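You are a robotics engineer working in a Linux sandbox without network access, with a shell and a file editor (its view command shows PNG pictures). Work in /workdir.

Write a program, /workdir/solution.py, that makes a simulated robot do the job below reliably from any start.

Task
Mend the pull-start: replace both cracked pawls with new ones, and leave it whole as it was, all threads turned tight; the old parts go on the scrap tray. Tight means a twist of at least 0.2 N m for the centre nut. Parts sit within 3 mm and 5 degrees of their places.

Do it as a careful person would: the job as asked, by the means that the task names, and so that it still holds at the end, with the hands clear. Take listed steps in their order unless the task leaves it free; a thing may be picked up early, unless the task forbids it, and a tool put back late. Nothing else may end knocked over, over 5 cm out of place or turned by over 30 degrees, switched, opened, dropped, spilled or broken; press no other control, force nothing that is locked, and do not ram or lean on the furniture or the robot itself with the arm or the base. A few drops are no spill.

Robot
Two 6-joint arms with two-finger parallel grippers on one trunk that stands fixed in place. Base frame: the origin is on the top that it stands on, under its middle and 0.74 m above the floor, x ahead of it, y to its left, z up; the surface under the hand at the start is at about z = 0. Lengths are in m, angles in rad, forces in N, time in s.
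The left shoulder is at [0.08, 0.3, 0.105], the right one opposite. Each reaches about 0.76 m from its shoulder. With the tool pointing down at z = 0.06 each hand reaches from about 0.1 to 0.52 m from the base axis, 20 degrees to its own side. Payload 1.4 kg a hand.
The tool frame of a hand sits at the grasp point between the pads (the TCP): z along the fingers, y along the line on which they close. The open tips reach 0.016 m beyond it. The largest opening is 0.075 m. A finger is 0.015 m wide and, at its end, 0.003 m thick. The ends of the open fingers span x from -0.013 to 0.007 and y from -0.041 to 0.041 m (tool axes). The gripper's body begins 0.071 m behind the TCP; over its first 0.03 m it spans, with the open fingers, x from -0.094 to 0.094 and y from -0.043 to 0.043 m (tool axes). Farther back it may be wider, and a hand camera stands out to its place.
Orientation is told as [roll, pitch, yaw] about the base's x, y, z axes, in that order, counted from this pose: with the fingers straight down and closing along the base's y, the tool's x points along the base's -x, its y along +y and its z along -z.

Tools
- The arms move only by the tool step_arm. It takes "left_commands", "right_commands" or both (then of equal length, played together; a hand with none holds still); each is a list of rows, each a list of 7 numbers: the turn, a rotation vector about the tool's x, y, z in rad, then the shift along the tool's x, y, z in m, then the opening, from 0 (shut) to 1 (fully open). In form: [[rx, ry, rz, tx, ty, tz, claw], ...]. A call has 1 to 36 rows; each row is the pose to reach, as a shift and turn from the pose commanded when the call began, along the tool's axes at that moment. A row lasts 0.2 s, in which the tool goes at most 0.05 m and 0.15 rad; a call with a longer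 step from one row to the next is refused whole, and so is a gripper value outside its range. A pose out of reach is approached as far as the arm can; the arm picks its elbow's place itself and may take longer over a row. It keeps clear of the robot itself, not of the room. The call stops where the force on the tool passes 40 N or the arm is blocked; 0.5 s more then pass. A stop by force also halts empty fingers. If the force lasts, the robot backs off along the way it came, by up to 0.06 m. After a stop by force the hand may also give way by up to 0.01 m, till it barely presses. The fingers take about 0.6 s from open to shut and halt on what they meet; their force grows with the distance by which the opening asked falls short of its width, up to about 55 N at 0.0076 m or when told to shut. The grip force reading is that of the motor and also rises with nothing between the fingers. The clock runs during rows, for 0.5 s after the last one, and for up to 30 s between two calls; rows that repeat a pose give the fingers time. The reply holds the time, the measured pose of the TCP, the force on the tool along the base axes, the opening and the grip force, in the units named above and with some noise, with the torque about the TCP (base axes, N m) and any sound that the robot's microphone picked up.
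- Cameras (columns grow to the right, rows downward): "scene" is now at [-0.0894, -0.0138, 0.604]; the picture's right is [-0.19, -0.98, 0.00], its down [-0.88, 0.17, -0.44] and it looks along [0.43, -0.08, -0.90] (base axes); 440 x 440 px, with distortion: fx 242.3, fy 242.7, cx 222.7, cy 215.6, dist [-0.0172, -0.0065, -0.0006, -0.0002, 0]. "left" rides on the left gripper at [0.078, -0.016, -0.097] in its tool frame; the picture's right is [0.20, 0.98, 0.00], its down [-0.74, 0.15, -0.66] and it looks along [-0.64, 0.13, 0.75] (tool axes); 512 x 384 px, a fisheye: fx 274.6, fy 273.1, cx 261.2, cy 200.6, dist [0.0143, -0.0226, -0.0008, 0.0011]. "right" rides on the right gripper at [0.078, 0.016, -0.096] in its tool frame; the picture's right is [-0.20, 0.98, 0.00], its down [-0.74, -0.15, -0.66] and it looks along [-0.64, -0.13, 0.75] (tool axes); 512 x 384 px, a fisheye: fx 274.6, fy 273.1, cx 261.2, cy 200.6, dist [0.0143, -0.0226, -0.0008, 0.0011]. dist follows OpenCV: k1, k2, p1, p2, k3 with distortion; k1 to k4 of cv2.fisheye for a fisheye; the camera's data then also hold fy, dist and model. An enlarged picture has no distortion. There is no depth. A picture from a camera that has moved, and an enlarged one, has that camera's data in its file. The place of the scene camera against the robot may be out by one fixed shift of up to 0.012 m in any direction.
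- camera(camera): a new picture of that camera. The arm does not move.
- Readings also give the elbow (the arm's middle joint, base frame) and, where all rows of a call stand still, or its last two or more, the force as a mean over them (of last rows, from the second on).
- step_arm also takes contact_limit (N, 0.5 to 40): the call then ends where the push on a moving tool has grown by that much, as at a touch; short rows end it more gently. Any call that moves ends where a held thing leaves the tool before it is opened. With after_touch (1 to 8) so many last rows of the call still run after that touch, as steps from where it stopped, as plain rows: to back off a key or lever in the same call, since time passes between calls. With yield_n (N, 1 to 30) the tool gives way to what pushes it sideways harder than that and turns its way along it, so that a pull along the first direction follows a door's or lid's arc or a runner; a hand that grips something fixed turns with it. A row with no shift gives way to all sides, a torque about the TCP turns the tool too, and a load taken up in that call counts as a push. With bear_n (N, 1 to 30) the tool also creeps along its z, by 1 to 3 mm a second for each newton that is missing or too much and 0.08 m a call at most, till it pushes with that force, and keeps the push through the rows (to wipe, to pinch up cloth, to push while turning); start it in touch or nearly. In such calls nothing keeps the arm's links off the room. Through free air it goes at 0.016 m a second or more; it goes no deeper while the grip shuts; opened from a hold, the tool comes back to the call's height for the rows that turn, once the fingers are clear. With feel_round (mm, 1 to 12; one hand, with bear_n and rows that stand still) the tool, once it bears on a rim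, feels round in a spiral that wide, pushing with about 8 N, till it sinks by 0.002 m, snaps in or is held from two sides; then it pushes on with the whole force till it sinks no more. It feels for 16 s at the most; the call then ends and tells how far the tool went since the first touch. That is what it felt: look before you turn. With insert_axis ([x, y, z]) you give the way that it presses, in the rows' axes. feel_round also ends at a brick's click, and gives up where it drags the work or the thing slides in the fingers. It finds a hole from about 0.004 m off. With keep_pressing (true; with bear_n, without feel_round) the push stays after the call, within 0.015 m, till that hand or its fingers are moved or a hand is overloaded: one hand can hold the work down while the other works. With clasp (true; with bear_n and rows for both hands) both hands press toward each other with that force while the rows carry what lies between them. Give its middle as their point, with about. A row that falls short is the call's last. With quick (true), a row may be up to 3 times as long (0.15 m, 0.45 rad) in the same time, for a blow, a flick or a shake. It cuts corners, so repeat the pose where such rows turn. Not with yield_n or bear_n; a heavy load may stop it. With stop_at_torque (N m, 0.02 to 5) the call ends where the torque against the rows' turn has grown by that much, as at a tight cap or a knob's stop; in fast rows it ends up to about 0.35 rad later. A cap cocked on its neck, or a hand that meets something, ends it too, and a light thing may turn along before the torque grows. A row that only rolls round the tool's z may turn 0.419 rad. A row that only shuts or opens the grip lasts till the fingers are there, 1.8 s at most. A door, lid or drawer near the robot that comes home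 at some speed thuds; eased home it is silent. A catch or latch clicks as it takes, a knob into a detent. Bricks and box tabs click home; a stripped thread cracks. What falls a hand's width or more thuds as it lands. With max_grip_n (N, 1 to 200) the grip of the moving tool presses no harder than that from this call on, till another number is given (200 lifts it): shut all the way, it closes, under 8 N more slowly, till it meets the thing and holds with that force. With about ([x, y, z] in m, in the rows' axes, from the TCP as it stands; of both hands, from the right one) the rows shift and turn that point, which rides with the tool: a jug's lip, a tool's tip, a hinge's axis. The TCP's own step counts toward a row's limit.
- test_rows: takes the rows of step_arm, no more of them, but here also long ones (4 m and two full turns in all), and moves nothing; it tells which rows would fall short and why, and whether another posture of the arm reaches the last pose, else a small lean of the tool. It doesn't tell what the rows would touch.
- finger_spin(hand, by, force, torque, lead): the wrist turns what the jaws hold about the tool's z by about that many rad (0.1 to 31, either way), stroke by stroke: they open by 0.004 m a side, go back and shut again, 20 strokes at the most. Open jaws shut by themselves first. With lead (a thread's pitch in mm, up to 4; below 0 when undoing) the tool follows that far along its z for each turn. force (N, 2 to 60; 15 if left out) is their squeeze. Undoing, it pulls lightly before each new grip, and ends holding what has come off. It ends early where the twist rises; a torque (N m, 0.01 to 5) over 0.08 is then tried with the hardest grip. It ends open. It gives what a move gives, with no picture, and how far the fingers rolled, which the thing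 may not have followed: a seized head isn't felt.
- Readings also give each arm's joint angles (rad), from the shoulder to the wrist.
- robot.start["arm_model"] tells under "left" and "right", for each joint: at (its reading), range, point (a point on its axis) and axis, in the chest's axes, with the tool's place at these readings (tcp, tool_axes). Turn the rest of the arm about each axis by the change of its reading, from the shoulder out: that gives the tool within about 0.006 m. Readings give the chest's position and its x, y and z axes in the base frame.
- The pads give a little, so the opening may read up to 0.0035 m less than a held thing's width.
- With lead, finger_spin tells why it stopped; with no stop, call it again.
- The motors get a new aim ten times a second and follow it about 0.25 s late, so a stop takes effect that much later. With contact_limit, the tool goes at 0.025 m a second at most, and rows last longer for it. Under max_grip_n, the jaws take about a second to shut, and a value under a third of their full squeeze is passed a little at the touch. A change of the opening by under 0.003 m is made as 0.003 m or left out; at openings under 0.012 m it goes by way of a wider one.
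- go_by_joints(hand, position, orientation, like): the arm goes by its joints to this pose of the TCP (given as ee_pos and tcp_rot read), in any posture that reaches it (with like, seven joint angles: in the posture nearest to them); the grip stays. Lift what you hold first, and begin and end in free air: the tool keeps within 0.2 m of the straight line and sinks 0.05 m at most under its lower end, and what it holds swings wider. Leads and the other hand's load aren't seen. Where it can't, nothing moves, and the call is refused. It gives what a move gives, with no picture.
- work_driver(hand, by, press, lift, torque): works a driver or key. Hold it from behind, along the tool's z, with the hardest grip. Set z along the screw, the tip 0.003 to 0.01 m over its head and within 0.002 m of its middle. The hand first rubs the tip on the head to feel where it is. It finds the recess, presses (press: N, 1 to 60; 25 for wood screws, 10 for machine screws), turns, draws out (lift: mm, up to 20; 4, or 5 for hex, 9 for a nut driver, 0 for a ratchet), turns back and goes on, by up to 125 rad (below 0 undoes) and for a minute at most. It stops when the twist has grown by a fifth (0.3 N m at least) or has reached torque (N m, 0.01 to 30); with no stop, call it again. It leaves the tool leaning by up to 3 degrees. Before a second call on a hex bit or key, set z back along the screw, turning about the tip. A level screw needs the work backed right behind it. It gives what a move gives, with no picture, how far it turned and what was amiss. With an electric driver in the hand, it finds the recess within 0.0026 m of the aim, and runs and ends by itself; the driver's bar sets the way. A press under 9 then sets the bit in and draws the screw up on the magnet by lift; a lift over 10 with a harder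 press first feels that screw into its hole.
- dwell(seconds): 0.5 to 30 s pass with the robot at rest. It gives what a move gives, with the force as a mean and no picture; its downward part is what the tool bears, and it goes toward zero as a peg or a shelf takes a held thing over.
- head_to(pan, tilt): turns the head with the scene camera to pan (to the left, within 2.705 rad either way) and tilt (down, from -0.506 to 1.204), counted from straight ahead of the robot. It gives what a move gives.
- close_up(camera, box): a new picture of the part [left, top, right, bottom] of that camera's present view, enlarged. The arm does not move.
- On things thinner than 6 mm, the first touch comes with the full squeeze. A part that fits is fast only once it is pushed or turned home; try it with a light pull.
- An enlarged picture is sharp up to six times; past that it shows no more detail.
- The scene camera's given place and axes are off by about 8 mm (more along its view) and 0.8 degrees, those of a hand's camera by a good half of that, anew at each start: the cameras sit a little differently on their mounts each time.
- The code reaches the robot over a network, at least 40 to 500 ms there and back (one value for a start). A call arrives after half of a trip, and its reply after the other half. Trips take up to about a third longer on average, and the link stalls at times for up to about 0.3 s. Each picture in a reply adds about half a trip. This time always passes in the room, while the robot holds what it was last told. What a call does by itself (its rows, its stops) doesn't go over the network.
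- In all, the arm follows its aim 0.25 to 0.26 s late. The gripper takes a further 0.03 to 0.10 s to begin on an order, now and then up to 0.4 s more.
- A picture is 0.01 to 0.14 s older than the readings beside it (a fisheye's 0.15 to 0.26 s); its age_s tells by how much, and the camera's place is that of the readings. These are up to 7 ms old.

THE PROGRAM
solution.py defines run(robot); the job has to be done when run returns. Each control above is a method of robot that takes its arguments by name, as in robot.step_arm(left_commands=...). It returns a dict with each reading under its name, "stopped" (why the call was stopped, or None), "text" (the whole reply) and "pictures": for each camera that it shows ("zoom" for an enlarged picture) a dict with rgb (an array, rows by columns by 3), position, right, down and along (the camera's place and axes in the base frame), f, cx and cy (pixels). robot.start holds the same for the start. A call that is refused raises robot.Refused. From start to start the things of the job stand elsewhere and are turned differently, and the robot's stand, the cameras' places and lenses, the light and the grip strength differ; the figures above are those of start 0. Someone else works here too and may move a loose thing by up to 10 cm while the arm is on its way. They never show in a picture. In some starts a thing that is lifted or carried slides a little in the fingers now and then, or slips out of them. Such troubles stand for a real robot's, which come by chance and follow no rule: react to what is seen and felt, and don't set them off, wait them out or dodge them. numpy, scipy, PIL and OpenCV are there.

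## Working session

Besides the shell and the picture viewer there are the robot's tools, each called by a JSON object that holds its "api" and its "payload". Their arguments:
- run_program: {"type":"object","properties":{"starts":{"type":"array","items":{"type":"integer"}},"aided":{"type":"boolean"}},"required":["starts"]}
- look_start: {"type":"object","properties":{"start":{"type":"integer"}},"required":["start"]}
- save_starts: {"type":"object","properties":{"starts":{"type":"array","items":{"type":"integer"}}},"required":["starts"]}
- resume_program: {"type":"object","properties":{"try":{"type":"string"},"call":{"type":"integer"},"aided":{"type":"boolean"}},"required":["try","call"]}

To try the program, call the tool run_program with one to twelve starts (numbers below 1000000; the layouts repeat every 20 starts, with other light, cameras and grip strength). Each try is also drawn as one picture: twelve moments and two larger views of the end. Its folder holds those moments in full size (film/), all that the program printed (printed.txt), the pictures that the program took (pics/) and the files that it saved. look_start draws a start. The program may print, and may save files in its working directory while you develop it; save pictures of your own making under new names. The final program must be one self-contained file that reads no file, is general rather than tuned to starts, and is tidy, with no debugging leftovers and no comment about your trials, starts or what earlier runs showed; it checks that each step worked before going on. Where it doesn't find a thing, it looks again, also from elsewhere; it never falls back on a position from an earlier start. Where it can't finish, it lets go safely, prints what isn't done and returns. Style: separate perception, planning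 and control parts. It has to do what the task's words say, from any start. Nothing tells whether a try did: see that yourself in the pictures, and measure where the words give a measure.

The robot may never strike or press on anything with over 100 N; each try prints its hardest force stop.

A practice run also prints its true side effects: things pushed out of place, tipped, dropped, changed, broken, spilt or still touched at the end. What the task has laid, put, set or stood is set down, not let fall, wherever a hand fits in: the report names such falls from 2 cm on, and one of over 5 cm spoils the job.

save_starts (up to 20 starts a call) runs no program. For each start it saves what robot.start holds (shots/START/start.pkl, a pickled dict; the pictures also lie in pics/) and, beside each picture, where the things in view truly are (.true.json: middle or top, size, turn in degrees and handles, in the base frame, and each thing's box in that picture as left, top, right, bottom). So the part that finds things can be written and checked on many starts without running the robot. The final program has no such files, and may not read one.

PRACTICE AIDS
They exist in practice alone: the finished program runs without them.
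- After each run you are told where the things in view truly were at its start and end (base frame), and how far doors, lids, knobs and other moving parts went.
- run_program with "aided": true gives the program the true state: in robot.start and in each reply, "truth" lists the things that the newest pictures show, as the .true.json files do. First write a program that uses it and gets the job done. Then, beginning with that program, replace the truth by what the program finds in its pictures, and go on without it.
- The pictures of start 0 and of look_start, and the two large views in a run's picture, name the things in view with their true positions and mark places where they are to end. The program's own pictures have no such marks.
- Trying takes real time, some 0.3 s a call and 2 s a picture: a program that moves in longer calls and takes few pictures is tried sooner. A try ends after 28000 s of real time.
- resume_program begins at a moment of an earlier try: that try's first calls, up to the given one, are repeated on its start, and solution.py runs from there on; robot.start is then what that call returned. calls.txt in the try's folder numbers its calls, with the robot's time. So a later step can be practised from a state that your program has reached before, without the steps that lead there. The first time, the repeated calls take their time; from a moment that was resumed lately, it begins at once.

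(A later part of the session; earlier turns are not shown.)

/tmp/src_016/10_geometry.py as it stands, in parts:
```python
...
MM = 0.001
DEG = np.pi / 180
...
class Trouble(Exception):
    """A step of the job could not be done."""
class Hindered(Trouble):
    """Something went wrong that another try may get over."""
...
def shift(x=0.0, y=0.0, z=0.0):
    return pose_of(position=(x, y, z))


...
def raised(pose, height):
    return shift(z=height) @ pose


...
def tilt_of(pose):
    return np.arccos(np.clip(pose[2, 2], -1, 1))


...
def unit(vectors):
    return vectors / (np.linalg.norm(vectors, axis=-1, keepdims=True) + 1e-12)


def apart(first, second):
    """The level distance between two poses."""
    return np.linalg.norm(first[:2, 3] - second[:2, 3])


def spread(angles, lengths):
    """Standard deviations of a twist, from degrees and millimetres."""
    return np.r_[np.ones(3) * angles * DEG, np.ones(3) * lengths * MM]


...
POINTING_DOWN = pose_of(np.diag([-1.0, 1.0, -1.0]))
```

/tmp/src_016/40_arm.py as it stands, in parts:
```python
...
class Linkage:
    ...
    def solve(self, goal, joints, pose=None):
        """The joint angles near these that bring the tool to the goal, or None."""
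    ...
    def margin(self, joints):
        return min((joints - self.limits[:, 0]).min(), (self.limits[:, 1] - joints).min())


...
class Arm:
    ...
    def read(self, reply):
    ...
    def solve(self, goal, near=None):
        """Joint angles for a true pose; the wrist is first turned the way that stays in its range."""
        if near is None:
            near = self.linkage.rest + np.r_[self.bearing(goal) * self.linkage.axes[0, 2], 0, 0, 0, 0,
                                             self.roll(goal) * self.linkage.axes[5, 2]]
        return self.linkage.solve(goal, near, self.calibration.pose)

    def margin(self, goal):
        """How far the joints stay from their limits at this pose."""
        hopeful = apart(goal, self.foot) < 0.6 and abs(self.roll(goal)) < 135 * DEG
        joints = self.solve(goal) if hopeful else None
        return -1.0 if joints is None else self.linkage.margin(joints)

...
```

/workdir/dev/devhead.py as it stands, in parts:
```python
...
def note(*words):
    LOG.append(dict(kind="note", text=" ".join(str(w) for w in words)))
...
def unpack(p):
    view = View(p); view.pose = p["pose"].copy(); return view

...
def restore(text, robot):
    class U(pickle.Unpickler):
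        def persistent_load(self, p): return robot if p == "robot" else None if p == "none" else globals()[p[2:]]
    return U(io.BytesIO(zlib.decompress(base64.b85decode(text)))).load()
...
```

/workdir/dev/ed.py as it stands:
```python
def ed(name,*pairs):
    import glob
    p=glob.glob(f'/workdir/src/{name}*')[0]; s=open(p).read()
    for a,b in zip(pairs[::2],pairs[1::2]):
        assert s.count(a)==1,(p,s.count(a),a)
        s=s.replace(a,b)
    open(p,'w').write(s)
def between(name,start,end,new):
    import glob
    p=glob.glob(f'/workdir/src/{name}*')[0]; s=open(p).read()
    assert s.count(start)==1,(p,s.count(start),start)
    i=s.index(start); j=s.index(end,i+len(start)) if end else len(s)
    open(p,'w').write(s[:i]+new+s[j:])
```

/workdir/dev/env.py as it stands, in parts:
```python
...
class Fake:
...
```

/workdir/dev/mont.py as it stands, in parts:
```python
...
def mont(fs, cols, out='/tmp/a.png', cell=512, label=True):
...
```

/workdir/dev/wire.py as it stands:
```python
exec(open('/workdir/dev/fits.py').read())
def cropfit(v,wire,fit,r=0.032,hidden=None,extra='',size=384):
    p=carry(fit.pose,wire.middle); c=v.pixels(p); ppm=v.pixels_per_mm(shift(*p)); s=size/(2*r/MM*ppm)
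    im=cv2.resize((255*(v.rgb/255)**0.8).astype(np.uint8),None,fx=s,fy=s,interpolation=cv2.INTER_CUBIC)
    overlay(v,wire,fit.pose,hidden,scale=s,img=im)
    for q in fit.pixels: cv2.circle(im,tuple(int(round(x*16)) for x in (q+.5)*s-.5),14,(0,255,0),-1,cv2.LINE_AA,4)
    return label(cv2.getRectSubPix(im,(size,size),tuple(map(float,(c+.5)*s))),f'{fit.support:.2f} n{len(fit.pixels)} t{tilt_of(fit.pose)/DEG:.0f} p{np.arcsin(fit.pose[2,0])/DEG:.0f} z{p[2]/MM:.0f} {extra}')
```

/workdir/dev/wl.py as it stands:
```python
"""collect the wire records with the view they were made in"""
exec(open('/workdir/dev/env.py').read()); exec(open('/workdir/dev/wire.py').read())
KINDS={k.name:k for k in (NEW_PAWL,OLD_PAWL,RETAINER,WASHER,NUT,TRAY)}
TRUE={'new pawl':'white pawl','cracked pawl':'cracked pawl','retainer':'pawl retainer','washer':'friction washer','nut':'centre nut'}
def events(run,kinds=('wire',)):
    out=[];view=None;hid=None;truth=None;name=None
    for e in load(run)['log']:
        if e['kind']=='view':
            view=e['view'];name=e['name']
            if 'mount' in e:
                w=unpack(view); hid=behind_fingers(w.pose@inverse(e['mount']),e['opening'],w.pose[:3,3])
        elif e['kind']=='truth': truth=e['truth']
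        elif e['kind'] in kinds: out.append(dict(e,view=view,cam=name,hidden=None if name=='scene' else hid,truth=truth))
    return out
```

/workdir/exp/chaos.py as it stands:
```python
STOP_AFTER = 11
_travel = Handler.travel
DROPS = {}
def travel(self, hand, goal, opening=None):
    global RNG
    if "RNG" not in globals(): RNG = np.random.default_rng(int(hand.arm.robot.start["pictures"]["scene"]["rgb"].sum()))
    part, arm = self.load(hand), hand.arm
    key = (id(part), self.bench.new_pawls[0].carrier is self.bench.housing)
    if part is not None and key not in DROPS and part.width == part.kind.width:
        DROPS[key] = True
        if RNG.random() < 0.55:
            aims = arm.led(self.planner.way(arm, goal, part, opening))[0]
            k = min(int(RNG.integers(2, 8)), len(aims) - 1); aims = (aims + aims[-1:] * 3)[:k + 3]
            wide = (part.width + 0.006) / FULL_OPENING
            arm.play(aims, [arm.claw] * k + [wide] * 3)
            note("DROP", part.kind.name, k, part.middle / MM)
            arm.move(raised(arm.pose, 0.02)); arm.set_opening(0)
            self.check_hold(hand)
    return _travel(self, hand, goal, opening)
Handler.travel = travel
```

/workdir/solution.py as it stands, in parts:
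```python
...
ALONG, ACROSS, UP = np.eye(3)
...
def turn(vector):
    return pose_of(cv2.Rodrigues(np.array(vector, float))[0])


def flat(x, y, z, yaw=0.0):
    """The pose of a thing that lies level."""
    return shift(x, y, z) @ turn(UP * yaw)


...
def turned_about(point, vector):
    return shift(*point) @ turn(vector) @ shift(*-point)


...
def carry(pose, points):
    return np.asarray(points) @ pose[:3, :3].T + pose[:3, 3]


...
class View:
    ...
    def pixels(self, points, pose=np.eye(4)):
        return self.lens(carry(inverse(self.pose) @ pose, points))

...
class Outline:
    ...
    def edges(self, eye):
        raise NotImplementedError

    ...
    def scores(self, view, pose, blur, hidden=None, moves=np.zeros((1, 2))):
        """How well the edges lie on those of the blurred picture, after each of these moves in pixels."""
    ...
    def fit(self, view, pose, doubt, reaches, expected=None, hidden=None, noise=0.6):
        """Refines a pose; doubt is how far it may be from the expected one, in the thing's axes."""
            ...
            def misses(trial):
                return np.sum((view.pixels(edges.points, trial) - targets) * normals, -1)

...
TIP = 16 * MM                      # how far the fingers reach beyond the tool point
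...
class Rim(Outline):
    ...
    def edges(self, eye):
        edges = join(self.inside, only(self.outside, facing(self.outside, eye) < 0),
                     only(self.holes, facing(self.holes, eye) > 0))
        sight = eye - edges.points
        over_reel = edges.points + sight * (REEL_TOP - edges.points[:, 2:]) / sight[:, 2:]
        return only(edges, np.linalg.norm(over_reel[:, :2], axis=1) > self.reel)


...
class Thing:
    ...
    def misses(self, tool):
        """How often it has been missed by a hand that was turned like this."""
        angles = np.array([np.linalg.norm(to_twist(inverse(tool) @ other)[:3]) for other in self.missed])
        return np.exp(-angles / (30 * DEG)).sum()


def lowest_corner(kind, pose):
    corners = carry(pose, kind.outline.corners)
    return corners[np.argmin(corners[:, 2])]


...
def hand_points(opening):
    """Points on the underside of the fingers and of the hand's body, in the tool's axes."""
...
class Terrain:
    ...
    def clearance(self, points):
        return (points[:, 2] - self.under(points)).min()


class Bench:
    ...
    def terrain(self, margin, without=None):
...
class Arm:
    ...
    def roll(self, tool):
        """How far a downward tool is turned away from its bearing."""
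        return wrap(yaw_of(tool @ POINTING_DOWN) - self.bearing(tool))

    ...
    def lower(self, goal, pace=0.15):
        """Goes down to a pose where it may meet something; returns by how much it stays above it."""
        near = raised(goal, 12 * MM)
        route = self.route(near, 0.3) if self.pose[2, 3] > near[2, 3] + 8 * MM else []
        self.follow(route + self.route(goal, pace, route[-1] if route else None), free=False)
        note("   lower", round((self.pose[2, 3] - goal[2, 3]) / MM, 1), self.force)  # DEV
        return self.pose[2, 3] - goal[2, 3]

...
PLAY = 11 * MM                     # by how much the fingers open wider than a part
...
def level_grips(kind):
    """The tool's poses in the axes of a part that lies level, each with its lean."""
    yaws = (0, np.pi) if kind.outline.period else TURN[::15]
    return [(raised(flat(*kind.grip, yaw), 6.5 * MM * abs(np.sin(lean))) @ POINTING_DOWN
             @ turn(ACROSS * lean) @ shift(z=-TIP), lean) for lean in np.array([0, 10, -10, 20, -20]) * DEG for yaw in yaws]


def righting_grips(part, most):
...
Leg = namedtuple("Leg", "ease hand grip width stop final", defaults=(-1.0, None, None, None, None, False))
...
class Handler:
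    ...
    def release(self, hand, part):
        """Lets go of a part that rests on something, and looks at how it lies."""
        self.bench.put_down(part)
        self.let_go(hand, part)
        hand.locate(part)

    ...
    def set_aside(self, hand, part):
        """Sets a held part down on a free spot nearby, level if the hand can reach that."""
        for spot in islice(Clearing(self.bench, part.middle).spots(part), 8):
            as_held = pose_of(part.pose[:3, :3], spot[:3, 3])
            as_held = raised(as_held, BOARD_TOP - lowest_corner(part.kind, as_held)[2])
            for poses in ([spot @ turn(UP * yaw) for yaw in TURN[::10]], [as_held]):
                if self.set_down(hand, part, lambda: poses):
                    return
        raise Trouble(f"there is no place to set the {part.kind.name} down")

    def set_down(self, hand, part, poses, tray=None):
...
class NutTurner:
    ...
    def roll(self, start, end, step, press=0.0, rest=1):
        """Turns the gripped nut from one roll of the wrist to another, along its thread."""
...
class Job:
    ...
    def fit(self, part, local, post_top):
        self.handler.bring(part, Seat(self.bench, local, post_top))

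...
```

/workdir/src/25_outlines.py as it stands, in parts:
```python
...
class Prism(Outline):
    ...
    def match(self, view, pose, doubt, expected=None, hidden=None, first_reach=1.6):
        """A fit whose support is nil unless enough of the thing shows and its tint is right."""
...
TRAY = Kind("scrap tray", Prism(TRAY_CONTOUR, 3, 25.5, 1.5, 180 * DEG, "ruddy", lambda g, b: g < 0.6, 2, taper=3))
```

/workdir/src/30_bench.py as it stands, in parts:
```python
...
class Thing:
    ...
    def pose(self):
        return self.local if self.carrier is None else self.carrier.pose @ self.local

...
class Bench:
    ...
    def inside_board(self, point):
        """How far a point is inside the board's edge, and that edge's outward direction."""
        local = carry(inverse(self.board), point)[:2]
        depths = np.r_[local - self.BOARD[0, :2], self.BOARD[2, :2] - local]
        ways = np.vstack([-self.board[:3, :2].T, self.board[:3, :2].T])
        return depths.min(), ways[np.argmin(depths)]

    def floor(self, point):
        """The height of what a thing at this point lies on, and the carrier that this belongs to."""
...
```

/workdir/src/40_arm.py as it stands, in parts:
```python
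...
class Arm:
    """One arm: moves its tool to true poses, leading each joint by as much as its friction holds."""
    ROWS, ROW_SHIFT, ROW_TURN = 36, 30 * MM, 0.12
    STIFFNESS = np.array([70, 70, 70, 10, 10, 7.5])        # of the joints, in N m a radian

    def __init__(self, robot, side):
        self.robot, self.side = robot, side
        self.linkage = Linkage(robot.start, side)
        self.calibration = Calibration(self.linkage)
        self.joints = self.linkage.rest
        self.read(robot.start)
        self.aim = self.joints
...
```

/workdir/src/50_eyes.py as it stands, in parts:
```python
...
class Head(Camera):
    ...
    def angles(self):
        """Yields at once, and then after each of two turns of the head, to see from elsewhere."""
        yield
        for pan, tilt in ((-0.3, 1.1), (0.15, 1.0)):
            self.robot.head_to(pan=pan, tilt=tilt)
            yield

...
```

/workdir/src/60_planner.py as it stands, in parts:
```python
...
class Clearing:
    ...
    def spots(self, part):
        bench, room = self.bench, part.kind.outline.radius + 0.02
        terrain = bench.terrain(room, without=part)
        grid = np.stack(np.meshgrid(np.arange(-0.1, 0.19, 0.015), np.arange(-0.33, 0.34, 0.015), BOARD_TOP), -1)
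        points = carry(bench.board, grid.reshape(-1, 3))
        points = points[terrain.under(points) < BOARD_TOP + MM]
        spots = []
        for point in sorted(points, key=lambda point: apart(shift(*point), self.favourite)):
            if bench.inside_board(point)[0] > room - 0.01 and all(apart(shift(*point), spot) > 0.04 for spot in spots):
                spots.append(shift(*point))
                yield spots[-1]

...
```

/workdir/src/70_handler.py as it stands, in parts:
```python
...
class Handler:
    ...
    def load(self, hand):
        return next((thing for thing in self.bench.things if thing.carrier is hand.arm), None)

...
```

```bash
cd /workdir; grep -v -E "^   (spin|home|tumbled)|^survey|^rim|^      merits" runs/018_start152/notes.txt | awk '/STEP 5 /,0' | grep -v "^    " | uniq -c | cut -c1-150 | head -40; sed -n 175,300p src/40_arm.py
```

```text
      1 == STEP 5 scrap the first cracked pawl call 161 t 357.4 18:33:09
      1 leg cracked pawl left 0.16 True [  0. -10.   0.] [-45.59 417.42 -40.4   13.11]
      1 locate cracked pawl [ 0.    0.21 -0.03 -1.43 -0.1   0.81] 0.68
      1 grip cracked pawl 12.0 [ 0.04  0.14 -0.48 -0.31 -0.33 -0.81]
      1 DROP cracked pawl 4 [341.96  53.85  60.05]
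      1 LOST cracked pawl
      1 scan scene cracked pawl fit_resting [  0.17  -0.01 -99.88 300.6  112.29  41.15] 0.89
      1 leg cracked pawl left 0.16 True [  0. -10.   0.] [-45.59 417.42 -40.4   13.11]
      1 locate cracked pawl [ 0.2   0.06 -0.08 -1.92 -1.32  2.94] 0.67
      1 grip cracked pawl 11.8 [0.07 0.04 0.1  0.35 0.15 0.39]
      1 locate scrap tray [-2.01 -0.99  0.09 -3.08  2.93  3.11] 0.56
      1 LOST scrap tray
      1    lower 8.7 [-4.   4.1 -1.1]
      1 down cracked pawl 8.7 [-4.   4.1 -1.1]
     14 HINDERED the left arm cannot reach a place
      1 Traceback (most recent call last):
      1   File "solution.py", line 2376, in run
      1   File "solution.py", line 2312, in <lambda>
      1   File "solution.py", line 2349, in scrap
      1   File "solution.py", line 1955, in bring
      1   File "solution.py", line 1940, in persist
      1 <run_path>.Trouble: after several tries, the left arm cannot reach a place
      1 
      3 HINDERED the left arm cannot reach a place
      1 == END call 197 t 421.0 18:35:17
        """Joint angles for a true pose; the wrist is first turned the way that stays in its range."""
        if near is None:
            near = self.linkage.rest + np.r_[self.bearing(goal) * self.linkage.axes[0, 2], 0, 0, 0, 0,
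                                             self.roll(goal) * self.linkage.axes[5, 2]]
        return self.linkage.solve(goal, near, self.calibration.pose)

    def margin(self, goal):
        """How far the joints stay from their limits at this pose."""
        hopeful = apart(goal, self.foot) < 0.6 and abs(self.roll(goal)) < 135 * DEG
        joints = self.solve(goal) if hopeful else None
        return -1.0 if joints is None else self.linkage.margin(joints)

    def within_limits(self, joints):
        return np.clip(joints, *(self.linkage.limits + [0.003, -0.003]).T)

    def play(self, aims, claws=None, **options):
        """Sends joint aims, a row each."""
        claws = [self.claw] * len(aims) if claws is None else claws
        for first in range(0, len(aims), self.ROWS):
            back = inverse(self.linkage.pose(self.aim))
            part = [self.within_limits(aim) for aim in aims[first:first + self.ROWS]]
            rows = [[float(value) for value in np.r_[to_twist(back @ self.linkage.pose(aim)), claw]]
                    for aim, claw in zip(part, claws[first:])]
            before = self.joints  # DEV
            wall = time.time()  # DEV
            try:
                self.read(self.robot.step_arm(**{self.side + "_commands": rows}, **options))
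            except self.robot.Refused as refusal:
                raise Hindered(f"a move of the {self.side} arm was refused") from refusal
            self.aim, self.claw = part[-1], rows[-1][6]
            record("play", wall=time.time() - wall, now=wall, side=self.side, before=before, aims=np.array(part), q=self.joints, F=self.force, M=self.moment, w=self.opening, lead=self.lead.copy(), t=self.reply["time_s"], stopped=self.reply["stopped"], text=self.reply["text"], pose=self.pose)  # DEV
            if self.reply["stopped"]:
                self.aim = self.joints
                return False
        return True

    def route(self, goal, pace=1.0, since=None):
        """Joint angles, a row apart, along the straight way to the goal."""
        since = self.joints if since is None else since
        start, end = self.calibration.pose(since), self.solve(goal)
        if end is None or self.linkage.margin(end) < -0.2:
            raise Hindered(f"the {self.side} arm cannot reach a place")
        length = np.linalg.norm(goal[:3, 3] - start[:3, 3])
        rows = int(max(length / self.ROW_SHIFT / pace, 1))
        while True:
            route = [since]
            for share in np.arange(1, rows + 1) / rows:
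                near = since + share * (end - since)
                pose = self.calibration.pose(near)
                pose[:3, 3] = start[:3, 3] + share * (goal[:3, 3] - start[:3, 3])
                joints = self.solve(pose, near)
                route.append(near if joints is None else joints)
            excess = self.longest_step(route)
            if excess <= 1 or rows > 3 * self.ROWS:
                return route[1:]
            rows = int(rows * excess) + 1

    def longest_step(self, route):
        """The longest step along a route, as a share of what a row may take."""
        poses = [self.linkage.pose(self.within_limits(joints)) for joints in route]
        steps = np.array([to_twist(inverse(a) @ b) for a, b in zip(poses, poses[1:])])
        return max(np.linalg.norm(steps[:, :3], axis=1).max() / self.ROW_TURN,
                   np.linalg.norm(steps[:, 3:], axis=1).max() / (1.3 * self.ROW_SHIFT))

    def led(self, route):
        """The aims that take the joints along a route in spite of their friction, and their last ways."""
        way, aims = np.zeros(6), []
        for step, joints in zip(np.diff([self.joints] + route, axis=0), route):
            way = np.where(np.abs(step) > 0.0004, np.sign(step), way)
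            aims.append(joints + self.neutral + way * (self.lead[1] - self.neutral))
        return aims, way

    def pressing(self, force):
        """By how much the joints have to be led for the tool to press straight down with this force."""
        return -force * self.linkage.jacobian(self.joints)[5] / self.STIFFNESS

    def follow(self, route, opening=None, free=True):
        """Runs through the joint angles and comes to rest on the last, with the motors slack."""
        aims, way = self.led(route)
        aims += [aims[-1]] * 2 + [route[-1] + self.neutral]
        done = self.play(aims, None if opening is None else [opening / FULL_OPENING] * len(aims))
        short = self.within_limits(route[-1]) - self.joints
        if done and free and np.abs(short).max() > 0.04:
            self.aim = self.joints + self.neutral
        elif done and free:
            learnt = 0.6 * np.clip(short, -0.006, 0.006) * np.array([way < 0, way > 0])
            self.lead = np.clip(self.lead + learnt, [[-0.022], [-0.004]], [[0.004], [0.022]])
        return done

    def move(self, goal, opening=None, pace=1.0):
        """Moves straight through free air."""
        return self.follow(self.route(goal, pace), opening)

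    def home_in(self, goal, within):
        """Corrects the pose till the tool point is that near the goal."""
        for _ in range(5):
            miss = to_twist(inverse(self.pose) @ goal)
            askew = np.linalg.norm(miss[:3]) > 0.8 * DEG
            if np.linalg.norm(miss[3:]) < within and not askew:
                break
            if askew or np.linalg.norm(miss[3:]) > 5 * MM:
                route = self.route(goal)
            else:
                step = np.linalg.solve(self.linkage.jacobian(self.joints)[3:, :3], goal[:3, 3] - self.pose[:3, 3])
                route = [self.joints + np.r_[step, 0, 0, 0]]
            if not self.follow(route):
                break
        note("   home", _, dm(to_twist(inverse(self.pose) @ goal)))  # DEV

    def lower(self, goal, pace=0.15):
        """Goes down to a pose where it may meet something; returns by how much it stays above it."""
        near = raised(goal, 12 * MM)
        route = self.route(near, 0.3) if self.pose[2, 3] > near[2, 3] + 8 * MM else []
        self.follow(route + self.route(goal, pace, route[-1] if route else None), free=False)
        note("   lower", round((self.pose[2, 3] - goal[2, 3]) / MM, 1), self.force)  # DEV
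        return self.pose[2, 3] - goal[2, 3]

    def set_opening(self, opening, **options):
        self.play([self.aim] * 2, [opening / FULL_OPENING] * 2, **options)
```

```bash
cd /workdir; for r in runs/018_*; do echo -n "$(basename $r) "; awk '/^fingers/{n=split($0,a," "); printf "%s%s ", substr($2,1,1), a[n]; f=1; next} /^rim/&&f{printf "[%s %s] ", $4,$5; f=0}' $r/notes.txt; echo; done
```

```text
018_start120 l1.0 l0.91 [158 0.9] r0.95 r0.85 [171 0.95] 
018_start121 l1.0 l0.91 [166 0.92] r0.79 r0.79 [155 0.88] 
018_start123 l1.0 l0.9 [167 0.93] r0.86 r0.8 [178 0.97] 
018_start136 l1.0 l0.92 [169 0.93] r0.87 r0.8 [148 0.99] 
018_start143 l1.0 l0.91 [172 0.94] r0.91 r0.89 [165 0.92] 
018_start144 l1.0 l0.9 [160 0.9] r0.91 r0.8 [168 0.94] 
018_start149 l1.0 l0.92 [144 0.9] r0.97 r0.89 [174 0.95] 
018_start152 l1.0 l0.92 [134 0.9] 
018_start155 l1.0 l0.91 [167 0.93] 
018_start158 l1.0 l0.92 [154 0.86] r0.92 r0.79 [168 0.98] 
```

```bash
cd /workdir; python3 - <<'E'
exec(open('/workdir/dev/wl.py').read())
L=load('018_start152'); log=L['log']
snap=[e for e in log if e['kind']=='snapshot' and e['number']==5][0]
job=restore(snap['state'],Fake(L['start']))
plays=[e for e in log if e['kind']=='play']
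arm=job.arms[0]
for e in plays[-5:]: print(len(e['aims']),e['pose'][:3,3]*1000,e['q'],e['aims'][-1],e['F'],e['stopped'])
print(arm.linkage.limits.T)
arm.joints=plays[-1]['q']; print(arm.pose[:3,3],arm.margin(arm.pose), tilt_of(arm.pose@POINTING_DOWN)/DEG, apart(arm.foot,arm.pose))
for h in (0,5,10,20,30,40,60): print(h,arm.margin(raised(arm.pose,h*MM)),end='; ')
ev=[e for e in events('018_start152',('fit',)) if e['name']=='scrap tray'][-1]
v=unpack(ev['view']); f=TRAY.outline.match(v,ev['pose'],spread([.2,.2,10],[5,5,3]),hidden=ev['hidden'])
mont([cropfit(v,TRAY.outline,f,r=0.09,hidden=ev['hidden'],size=600)],1,cell=600)
E
```

```text
6 [298.81 117.64  79.5 ] [ 0.68  0.09  1.88  1.04  1.41 -1.  ] [ 0.68  0.09  1.87  1.04  1.4  -1.  ] [-1.3  1.4 -1.7] None
17 [415.98 -38.45  63.41] [0.75 0.95 0.65 1.31 1.55 0.01] [0.75 0.97 0.61 1.33 1.55 0.01] [ 4.3 -3.9  1.7] None
8 [422.32 -58.63  58.19] [0.76 1.15 0.27 1.46 1.61 0.29] [0.76 1.12 0.32 1.47 1.61 0.29] [ 0.1  1.1 -0.2] None
6 [412.66 -46.05  39.48] [0.76 0.99 0.67 1.27 1.61 0.29] [0.76 1.01 0.66 1.24 1.61 0.29] [-4.   4.1 -1.1] None
4 [413.08 -44.98  50.59] [0.76 1.09 0.44 1.44 1.61 0.28] [0.76 1.09 0.39 1.43 1.61 0.29] [ 4.1 -3.9  0. ] None
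[[-2.58 -1.54  0.03 -1.54  0.03 -2.06]
 [ 3.02  2.06  3.05  1.54  3.11  2.06]]
[ 0.41 -0.04  0.05] 0.09835693144459556 7.7812447992397376 0.4937711037134775
0 0.09835693144459556; 5 0.04042247986506986; 10 -1.0; 20 -1.0; 30 -1.0; 40 -1.0; 60 -1.0; 
```

View /tmp/a.png

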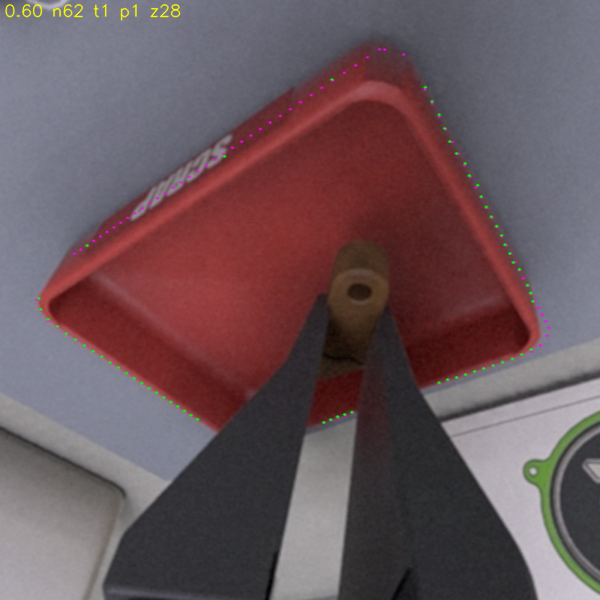

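```bash
cd /workdir; cat runs/01[2-8]_*/notes.txt | grep "^locate scrap tray" | awk '{print $NF}' | sort -n | awk '{a[NR]=$1} END{print NR, a[1],a[2],a[3],a[4],a[5],a[6],a[int(NR*.1)],a[int(NR/2)]}'; for k in "cracked pawl" "new pawl" retainer washer nut; do echo -n "$k: "; cat runs/015_*/notes.txt | grep "^locate $k" | awk '{print $NF}' | sort -n | awk '{a[NR]=$1} END{print NR, a[1],a[2],a[3],a[4],a[5],a[6],a[7],a[8],"|",a[int(NR/2)]}'; done; grep -h "^locate scrap tray" runs/01[2-8]_*/notes.txt | awk '$NF<0.68' | head -20
```

```text
99 0.48 0.51 0.54 0.56 0.62 0.69 0.75 0.9
cracked pawl: 59 0.59 0.66 0.7 0.7 0.71 0.72 0.74 0.74 | 0.86
new pawl: 76 0.4 0.45 0.54 0.86 0.87 0.87 0.89 0.9 | 0.98
retainer: 58 0.0 0.0 0.0 0.0 0.0 0.54 0.72 0.73 | 0.88
washer: 49 0.97 0.98 0.98 0.98 0.98 0.98 0.98 0.98 | 1.0
nut: 40 0.37 0.78 0.82 0.83 0.94 0.95 0.95 0.97 | 0.99
locate scrap tray [ -1.7   -1.01 -91.26 -13.18  11.58  -3.15] 0.48
locate scrap tray [ -1.46  -1.01 -89.34 -13.59  12.27  -1.04] 0.51
locate scrap tray [ -1.5   -0.02  -0.37 -20.74  -3.02  -1.57] 0.62
locate scrap tray [-0.64 -0.52  1.25  1.01  5.22  0.49] 0.54
locate scrap tray [-2.01 -0.99  0.09 -3.08  2.93  3.11] 0.56
```

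```bash
cd /workdir; python3 - <<'E'
exec(open('dev/ed.py').read())
ed('40','''    def route(self, goal, pace=1.0, since=None):
        """Joint angles, a row apart, along the straight way to the goal."""
        since = self.joints if since is None else since
        start, end = self.calibration.pose(since), self.solve(goal)
        if end is None or self.linkage.margin(end) < -0.2:
            raise Hindered(f"the {self.side} arm cannot reach a place")
        length''','''    def within_reach(self, goal):
        """The goal, drawn a little toward the arm's foot if it is too far out, and its joint angles."""
        inward = unit((self.foot - goal)[:3, 3] * [1, 1, 0])
        for pull in np.arange(0, 0.06, 0.004):
            nearer = shift(*pull * inward) @ goal
            joints = self.solve(nearer)
            if joints is not None and self.linkage.margin(joints) > -0.2:
                if pull: note("   drawn in", pull)  # DEV
                return nearer, joints
        raise Hindered(f"the {self.side} arm cannot reach a place")

    def route(self, goal, pace=1.0, since=None):
        """Joint angles, a row apart, along the straight way to the goal."""
        since = self.joints if since is None else since
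        start, (goal, end) = self.calibration.pose(since), self.within_reach(goal)
        length''',
'''        return -1.0 if joints is None else self.linkage.margin(joints)
''','''        return -1.0 if joints is None else min(self.linkage.margin(joints), joints[2] - self.STRETCHED)
''',
'''    STIFFNESS = np.array''','''    STRETCHED = 0.3                # the elbow's angle at which the arm is all but straight
    STIFFNESS = np.array''')
ed('60','''            if bench.inside_board(point)[0] > room - 0.01 and all(apart(shift(*point), spot) > 0.04 for spot in spots):
''','''            if (bench.inside_board(point)[0] > room - 0.01 and bench.floor(point)[1] is None
                    and all(apart(shift(*point), spot) > 0.04 for spot in spots)):
''')
E
(python3 dev/mock.py 0 1 2 3 4 5 6 7 8 9 > /tmp/m1.txt 2>&1 & python3 dev/mock.py 10 11 12 13 14 15 16 17 18 19 > /tmp/m2.txt 2>&1; wait); cat /tmp/m1.txt /tmp/m2.txt | grep -v "^Both"
```

```text
0 sim 727 calls 263 cpu 25 wL0.26 rL0.29 cR0.15 cL0.18~ cR0.27 nL0.2~ nL0.2 nL0.28 rL0.29 wL0.26 nL0.22
1 sim 732 calls 264 cpu 25 wL0.26 rL0.29 cR0.15 cL0.18~ cR0.26 nL0.14 nR0.27~ nL0.25 rL0.29 wL0.26 nL0.22
2 sim 682 calls 246 cpu 22 wL0.27 rL0.29 cL0.21 cL0.16 nL0.26 nL0.21 rL0.29 wL0.27 nL0.23
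3 sim 721 calls 258 cpu 28 wL0.23 rL0.23 cR0.15 cR0.12 nR0.15~ nL0.15 nR0.27~ nL0.26 rL0.23 wL0.23 nL0.23
4 sim 712 calls 258 cpu 29 wL0.23 rL0.23 cR0.15 cR0.12 nR0.24~ nL0.13 nR0.27~ nL0.26 rL0.23 wL0.23 nL0.23
5 sim 705 calls 256 cpu 26 wL0.23 rL0.27 cR0.15 cR0.23 nR0.21~ nR0.21 nR0.28~ nL0.26 rL0.27 wL0.23 nL0.23
6 sim 740 calls 265 cpu 24 wL0.26 rL0.29 cR0.15 cL0.13 nR0.2~ nL0.2 nR0.25~ nL0.26 rL0.29 wL0.26 nL0.22
7 sim 707 calls 255 cpu 23 wL0.26 rL0.29 cL0.18 cL0.15 nR0.26~ nL0.18 nL0.27 rL0.29 wL0.26 nL0.22
8 sim 687 calls 252 cpu 23 wL0.26 rL0.29 cL0.19 cL0.15 nL0.2~ nL0.2 nL0.27 rL0.29 wL0.26 nL0.22
9 sim 760 calls 269 cpu 26 wL0.23 rL0.27 cR0.15 cL0.23~ cR0.23 nR0.26~ nL0.25 nR0.27~ nL0.26 rL0.27 wL0.23 nL0.23
10 sim 695 calls 254 cpu 23 wL0.26 rL0.29 cR0.15 cL0.14 nL0.2~ nL0.2 nL0.22 rL0.29 wL0.26 nL0.22
11 sim 709 calls 255 cpu 23 wL0.26 rL0.29 cR0.15 cL0.18~ cR0.26 nL0.18 nL0.22 rL0.29 wL0.26 nL0.22
12 sim 753 calls 271 cpu 27 wL0.25 rL0.28 cR0.15 cL0.24~ cR0.26 nR0.26~ nL0.26 nR0.26~ nL0.26 rL0.28 wL0.25 nL0.23
13 sim 679 calls 246 cpu 22 wL0.25 rL0.29 cR0.15 cL0.13 nL0.18 nL0.22 rL0.29 wL0.25 nL0.22
14 sim 679 calls 246 cpu 21 wL0.26 rL0.29 cR0.15 cL0.13 nL0.18 nL0.22 rL0.29 wL0.26 nL0.22
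15 sim 677 calls 245 cpu 22 wL0.26 rL0.29 cL0.22 cL0.15 nL0.18 nL0.28 rL0.29 wL0.26 nL0.22
16 sim 710 calls 256 cpu 23 wL0.26 rL0.29 cR0.15 cL0.13 nL0.2 nR0.15~ nL0.16 rL0.29 wL0.26 nL0.22
17 sim 724 calls 258 cpu 27 wL0.23 rL0.23 cR0.15 cR0.12 nL0.15~ nL0.15 nR0.27~ nL0.26 rL0.23 wL0.23 nL0.23
18 sim 691 calls 248 cpu 23 wL0.27 rL0.29 cL0.22 cL0.16 nL0.2 nL0.27 rL0.29 wL0.27 nL0.23
19 sim 679 calls 246 cpu 22 wL0.26 rL0.29 cR0.15 cL0.13 nL0.18 nL0.28 rL0.29 wL0.26 nL0.22
```

```bash
cd /workdir; python3 - <<'E'
exec(open('dev/ed.py').read())
ed('70','''        """Sets a held part down on a free spot nearby, level if the hand can reach that."""
''','''        """Sets a held part down on a free spot nearby, level if that is in reach, or else right where it is."""
''','''        raise Trouble(f"there is no place to set the {part.kind.name} down")
''','''        lowest = lowest_corner(part.kind, part.pose)
        hand.arm.lower(raised(hand.arm.pose, self.bench.floor(lowest)[0] - lowest[2]))
        self.release(hand, part)
''')
E
python3 dev/build.py --final; awk 'length>120{print FILENAME": "FNR": "length}' solution.py; python3 -m pyflakes solution.py 2>&1 | head; python3 - <<'E'
import ast,re,collections
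src=open('/workdir/solution.py').read(); t=ast.parse(src)
names=[]
for n in ast.walk(t):
    if isinstance(n,(ast.FunctionDef,ast.ClassDef)): names.append(n.name)
    elif isinstance(n,ast.Name) and isinstance(n.ctx,ast.Store): names.append(n.id)
    elif isinstance(n,ast.Attribute) and isinstance(n.ctx,ast.Store): names.append(n.attr)
    elif isinstance(n,ast.arg): names.append(n.arg)
c=collections.Counter(re.findall(r'\w+',src))
print(sorted({n for n in names if c[n]<2}))
# unused locals / args per function
for f in ast.walk(t):
    if isinstance(f,ast.FunctionDef):
        st={n.id for n in ast.walk(f) if isinstance(n,ast.Name) and isinstance(n.ctx,ast.Store)}|{a.arg for a in f.args.args}
        ld={n.id for n in ast.walk(f) if isinstance(n,ast.Name) and isinstance(n.ctx,ast.Load)}
        u=st-ld-{'_','self'}
        if u: print(f.name,u)
import builtins
defined=set(names)|set(dir(builtins))|{'np','cv2','ndimage','signal','Rotation','namedtuple','chain','islice','trouble','refusal'}
print({n.id for n in ast.walk(t) if isinstance(n,ast.Name)}-defined)
E
sed -n 60,132p src/10_geometry.py
```

```text
2299 lines
solution.py: 573: 121
solution.py: 1238: 121
solution.py: 1565: 124
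solution.py: 1679: 121
solution.py: 1682: 122
python3.13: No module named pyflakes
[]
edges {'eye'}
edges {'eye'}
edges {'eye'}
poses {'part'}
set()
    return shift(x, y, z) @ turn(UP * yaw)


def raised(pose, height):
    return shift(z=height) @ pose


def levelled(pose, point):
    """The pose with its tilt taken out, turning about a point of the thing."""
    return flat(*carry(pose, point), yaw_of(pose)) @ shift(*-np.asarray(point))


def turned_about(point, vector):
    return shift(*point) @ turn(vector) @ shift(*-point)


def turn_between(start, end):
    """The shortest turn from one direction to another."""
    return turn(unit(np.cross(start, end)) * np.arccos(np.clip(start @ end, -1, 1)))


def inverse(pose):
    return pose_of(pose[:3, :3].T, -pose[:3, :3].T @ pose[:3, 3])


def carry(pose, points):
    return np.asarray(points) @ pose[:3, :3].T + pose[:3, 3]


def from_twist(twist):
    return shift(*twist[3:]) @ turn(twist[:3])


def to_twist(pose):
    return np.r_[Rotation.from_matrix(pose[:3, :3]).as_rotvec(), pose[:3, 3]]


def blend(start, end, share):
    return start @ from_twist(share * to_twist(inverse(start) @ end))


def yaw_of(pose):
    return np.arctan2(pose[1, 0], pose[0, 0])


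def tilt_of(pose):
    return np.arccos(np.clip(pose[2, 2], -1, 1))


def wrap(angle):
    return (angle + np.pi) % (2 * np.pi) - np.pi


def unit(vectors):
    return vectors / (np.linalg.norm(vectors, axis=-1, keepdims=True) + 1e-12)


def apart(first, second):
    """The level distance between two poses."""
    return np.linalg.norm(first[:2, 3] - second[:2, 3])


def spread(angles, lengths):
    """Standard deviations of a twist, from degrees and millimetres."""
    return np.r_[np.ones(3) * angles * DEG, np.ones(3) * lengths * MM]


def square_up(matrix):
    left, _, right = np.linalg.svd(matrix)
    return left @ right


POINTING_DOWN = pose_of(np.diag([-1.0, 1.0, -1.0]))
```

```bash
cd /workdir; for n in 573 1238 1565 1679 1682; do sed -n "${n},$((n+1))p" solution.py; done; sed -n 1,12p solution.py; grep -n -i -E "debug|trial|start [0-9]|earlier run|TODO|print\(" solution.py
```

```text
        for point, outward in zip((contour.points + np.roll(contour.points, 1, 0))[flanks] / 2, contour.outward[flanks]):
            edges.append(line(point + foot * UP, point + top * UP, outward, int((top - foot) / MM)))
    pose = min((fit.pose @ turned_about(middle, ALONG * roll) for roll in np.arange(0, 6, kind.same_after)), key=tilt_of)
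    if not kind.outline.period:
             @ turn(ACROSS * lean) @ shift(z=-TIP), lean) for lean in np.array([0, 10, -10, 20, -20]) * DEG for yaw in yaws]

            roomy = (grip for grip in grips if terrain.clearance(carry(part.pose @ grip, hand_points(width + PLAY))) > 0)
            for grip in islice(roomy, 1):
                picks += [(Leg(worth * self.ease(hand, part.pose @ grip, width, terrain), hand, grip, width, laid), worth)
                          for hand in self.hands]
"""Replace the two cracked pawls of a pull-start and put it together again.

Perception  fits outlines of the known parts to the pictures.  The housing's green rim is the
            reference that ties the head camera and both (inexact) arms to one frame.
Control     moves the soft arms in that frame, making up for their friction.
Planning    picks arms, grips and places, and runs the steps of the job, checking each of them.

Poses are 4 x 4 matrices in metres; a twist is a rotation vector followed by a shift.
"""
from collections import namedtuple
from itertools import chain, islice

339:        return max(poses, key=lambda trial: self.scores(view, trial, 2, hidden).item())
354:            def misses(trial):
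355:                return np.sum((view.pixels(edges.points, trial) - targets) * normals, -1)
1751:            print(f"The {part.kind.name} slipped out of the {hand.name} hand.")
2291:            print(f"Could not {name}: {trouble}.")
2292:            print("Not done: " + "; ".join(name for name, _ in steps[number:]) + ".")
2295:        print("Both pawls are replaced and the nut is tight.")
2299:        print(f"Could not take the hands clear: {trouble}.")
```

```bash
cd /workdir; python3 - <<'E'
exec(open('dev/ed.py').read())
ed('25','''        for point, outward in zip((contour.points + np.roll(contour.points, 1, 0))[flanks] / 2, contour.outward[flanks]):
''','''        joints = (contour.points + np.roll(contour.points, 1, 0)) / 2
        for point, outward in zip(joints[flanks], contour.outward[flanks]):
''')
ed('50','''    pose = min((fit.pose @ turned_about(middle, ALONG * roll) for roll in np.arange(0, 6, kind.same_after)), key=tilt_of)
''','''    alike = [fit.pose @ turned_about(middle, ALONG * roll) for roll in np.arange(0, 6, kind.same_after)]
    pose = min(alike, key=tilt_of)
''')
ed('60','''    return [(raised(flat(*kind.grip, yaw), 6.5 * MM * abs(np.sin(lean))) @ POINTING_DOWN
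             @ turn(ACROSS * lean) @ shift(z=-TIP), lean) for lean in np.array([0, 10, -10, 20, -20]) * DEG for yaw in yaws]
''','''    return [(raised(flat(*kind.grip, yaw), 6.5 * MM * abs(np.sin(lean))) @ POINTING_DOWN
             @ turn(ACROSS * lean) @ shift(z=-TIP), lean)
            for lean in np.array([0, 10, -10, 20, -20]) * DEG for yaw in yaws]
''','''            roomy = (grip for grip in grips if terrain.clearance(carry(part.pose @ grip, hand_points(width + PLAY))) > 0)
            for grip in islice(roomy, 1):
                worth *= 0.5 ** part.misses(part.pose @ grip)
                picks += [(Leg(worth * self.ease(hand, part.pose @ grip, width, terrain), hand, grip, width, laid), worth)
                          for hand in self.hands]
''','''            points = hand_points(width + PLAY)
            grip = next((grip for grip in grips if terrain.clearance(carry(part.pose @ grip, points)) > 0), None)
            if grip is None:
                continue
            worth *= 0.5 ** part.misses(part.pose @ grip)
            for hand in self.hands:
                ease = worth * self.ease(hand, part.pose @ grip, width, terrain)
                picks.append((Leg(ease, hand, grip, width, laid), worth))
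''')
ed('20','key=lambda trial: self.scores(view, trial, 2, hidden)','key=lambda turned: self.scores(view, turned, 2, hidden)','''            def misses(trial):
                return np.sum((view.pixels(edges.points, trial)''','''            def misses(candidate):
                return np.sum((view.pixels(edges.points, candidate)''')
E
python3 dev/mock.py 4 2>&1 | tail -2; python3 dev/mock.py chaos 7 2>&1 | tail -2 | cut -c1-250; python3 dev/build.py --final; awk 'length>120{print FILENAME": "FNR": "length}' solution.py; cp solution.py /tmp/final_019.py; cp -r src /tmp/src_019
```

```text
survey [0. 0. 0.] True
askew 0.0
grip nut 27.0 [ 0. -0.  0. -0. -0.  0.]
seated nut True [ 0.   -0.   -0.   -0.43  0.01 -2.46] [0. 0. 0.]
2305 lines
```

```bash
cd /workdir; tail -22 dev/mock.py | head -30; python3 dev/mock.py 4 2>&1 | tail -22 | cut -c1-200
```

```text
def init(s,r): _init(s,r); M.job=s
Job.__init__=init
_ai=Arm.__init__
def ai(s,*a): _ai(s,*a); s.lead*=0.05
Arm.__init__=ai
dump=lambda r:None
if sys.argv[1]=='chaos':
    sys.argv.pop(1); exec(open('/workdir/exp/chaos.py').read()); _find=Head.find; R2=np.random.default_rng(1)
    def find(s,bench,kind,near,known):
        if M.job.handler is None: return _find(s,bench,kind,near,known)
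        p=near@turned_about(kind.core,ALONG*np.pi/2*R2.choice([1,-1]) if kind is NEW_PAWL else ACROSS*(0 if kind is OLD_PAWL else 0.35 if kind is RETAINER else 0.7))
        c=lowest_corner(kind,p); return iter([raised(p,bench.floor(c)[0]-c[2])])
    Head.find=find
    _so=Arm.set_opening
    def so(s,o,**k):
        _so(s,o,**k)
        if sys._getframe(1).f_code.co_name=='travel': s.opening=o
    Arm.set_opening=so
for n in map(int,sys.argv[1:]):
    M=Mock(n); LOG.clear(); globals().get('DROPS',{}).clear(); t=time.process_time(); R=Counting(M); run(R)
    print(n,'sim',round(M.t),'calls',R.calls,'cpu',round(time.process_time()-t),' '.join(''.join(w[0] for w in e['text'].split()[1:2])+e['text'].split('[')[0].split()[-3][0].upper()+e['text'].split('[')[0].split()[-2]+('' if 'True' in e['text'] else '~') for e in LOG if e['kind']=='note' and e['text'].startswith('leg')))
    if len(sys.argv)==2: print('\n'.join(e['text'] for e in LOG if e['kind']=='note' and not e['text'].startswith(('   home','roll','   lower'))))
down new pawl -0.0 [0. 0. 0.]
leg new pawl left 0.26 True [0. 0. 0.] [-105.    286.38   36.48   41.  ]
grip new pawl 12.0 [ 0.    0.   -0.   -0.01  0.   -0.  ]
seated new pawl True [ 0.  -0.  -0.   0.   0.  -2.5] [0. 0. 0.]
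== STEP 9 fit the retainer call 135 t 372.99999999999244 19:57:18
leg retainer left 0.23 True [ -3.93  -9.48 -44.88] [  0. 315.  50.  53.]
grip retainer 23.0 [ 0. -0. -0. -0. -0.  0.]
seated retainer True [ 0.   -0.   -0.   -0.43  0.   -2.46] [0. 0. 0.]
== STEP 10 fit the washer call 144 t 392.59999999999184 19:57:19
leg washer left 0.23 True [ -3.93  -9.48 -44.88] [  0. 315.  50.  65.]
grip washer 27.0 [ 0. -0. -0.  0. -0. -0.]
seated washer True [ 0.   -0.   -0.   -0.43  0.   -2.46] [0. 0. 0.]
== STEP 11 start the nut call 153 t 412.3999999999912 19:57:20
leg nut left 0.23 True [ -3.93  -9.48 -44.88] [  0.  315.   50.   79.5]
grip nut 27.0 [ 0.  0. -0. -0. -0.  0.]
seated nut True [ 0.    0.   -0.   -0.43  0.   -2.46] [0. 0. 0.]
== STEP 12 run the nut down call 161 t 428.79999999999075 19:57:20
== STEP 13 tighten the nut call 212 t 600.0000000000013 19:57:25
survey [0. 0. 0.] True
lug 20.5 0.68 [0. 0. 0.]
survey [0. 0. 0.] True
askew 0.0
```

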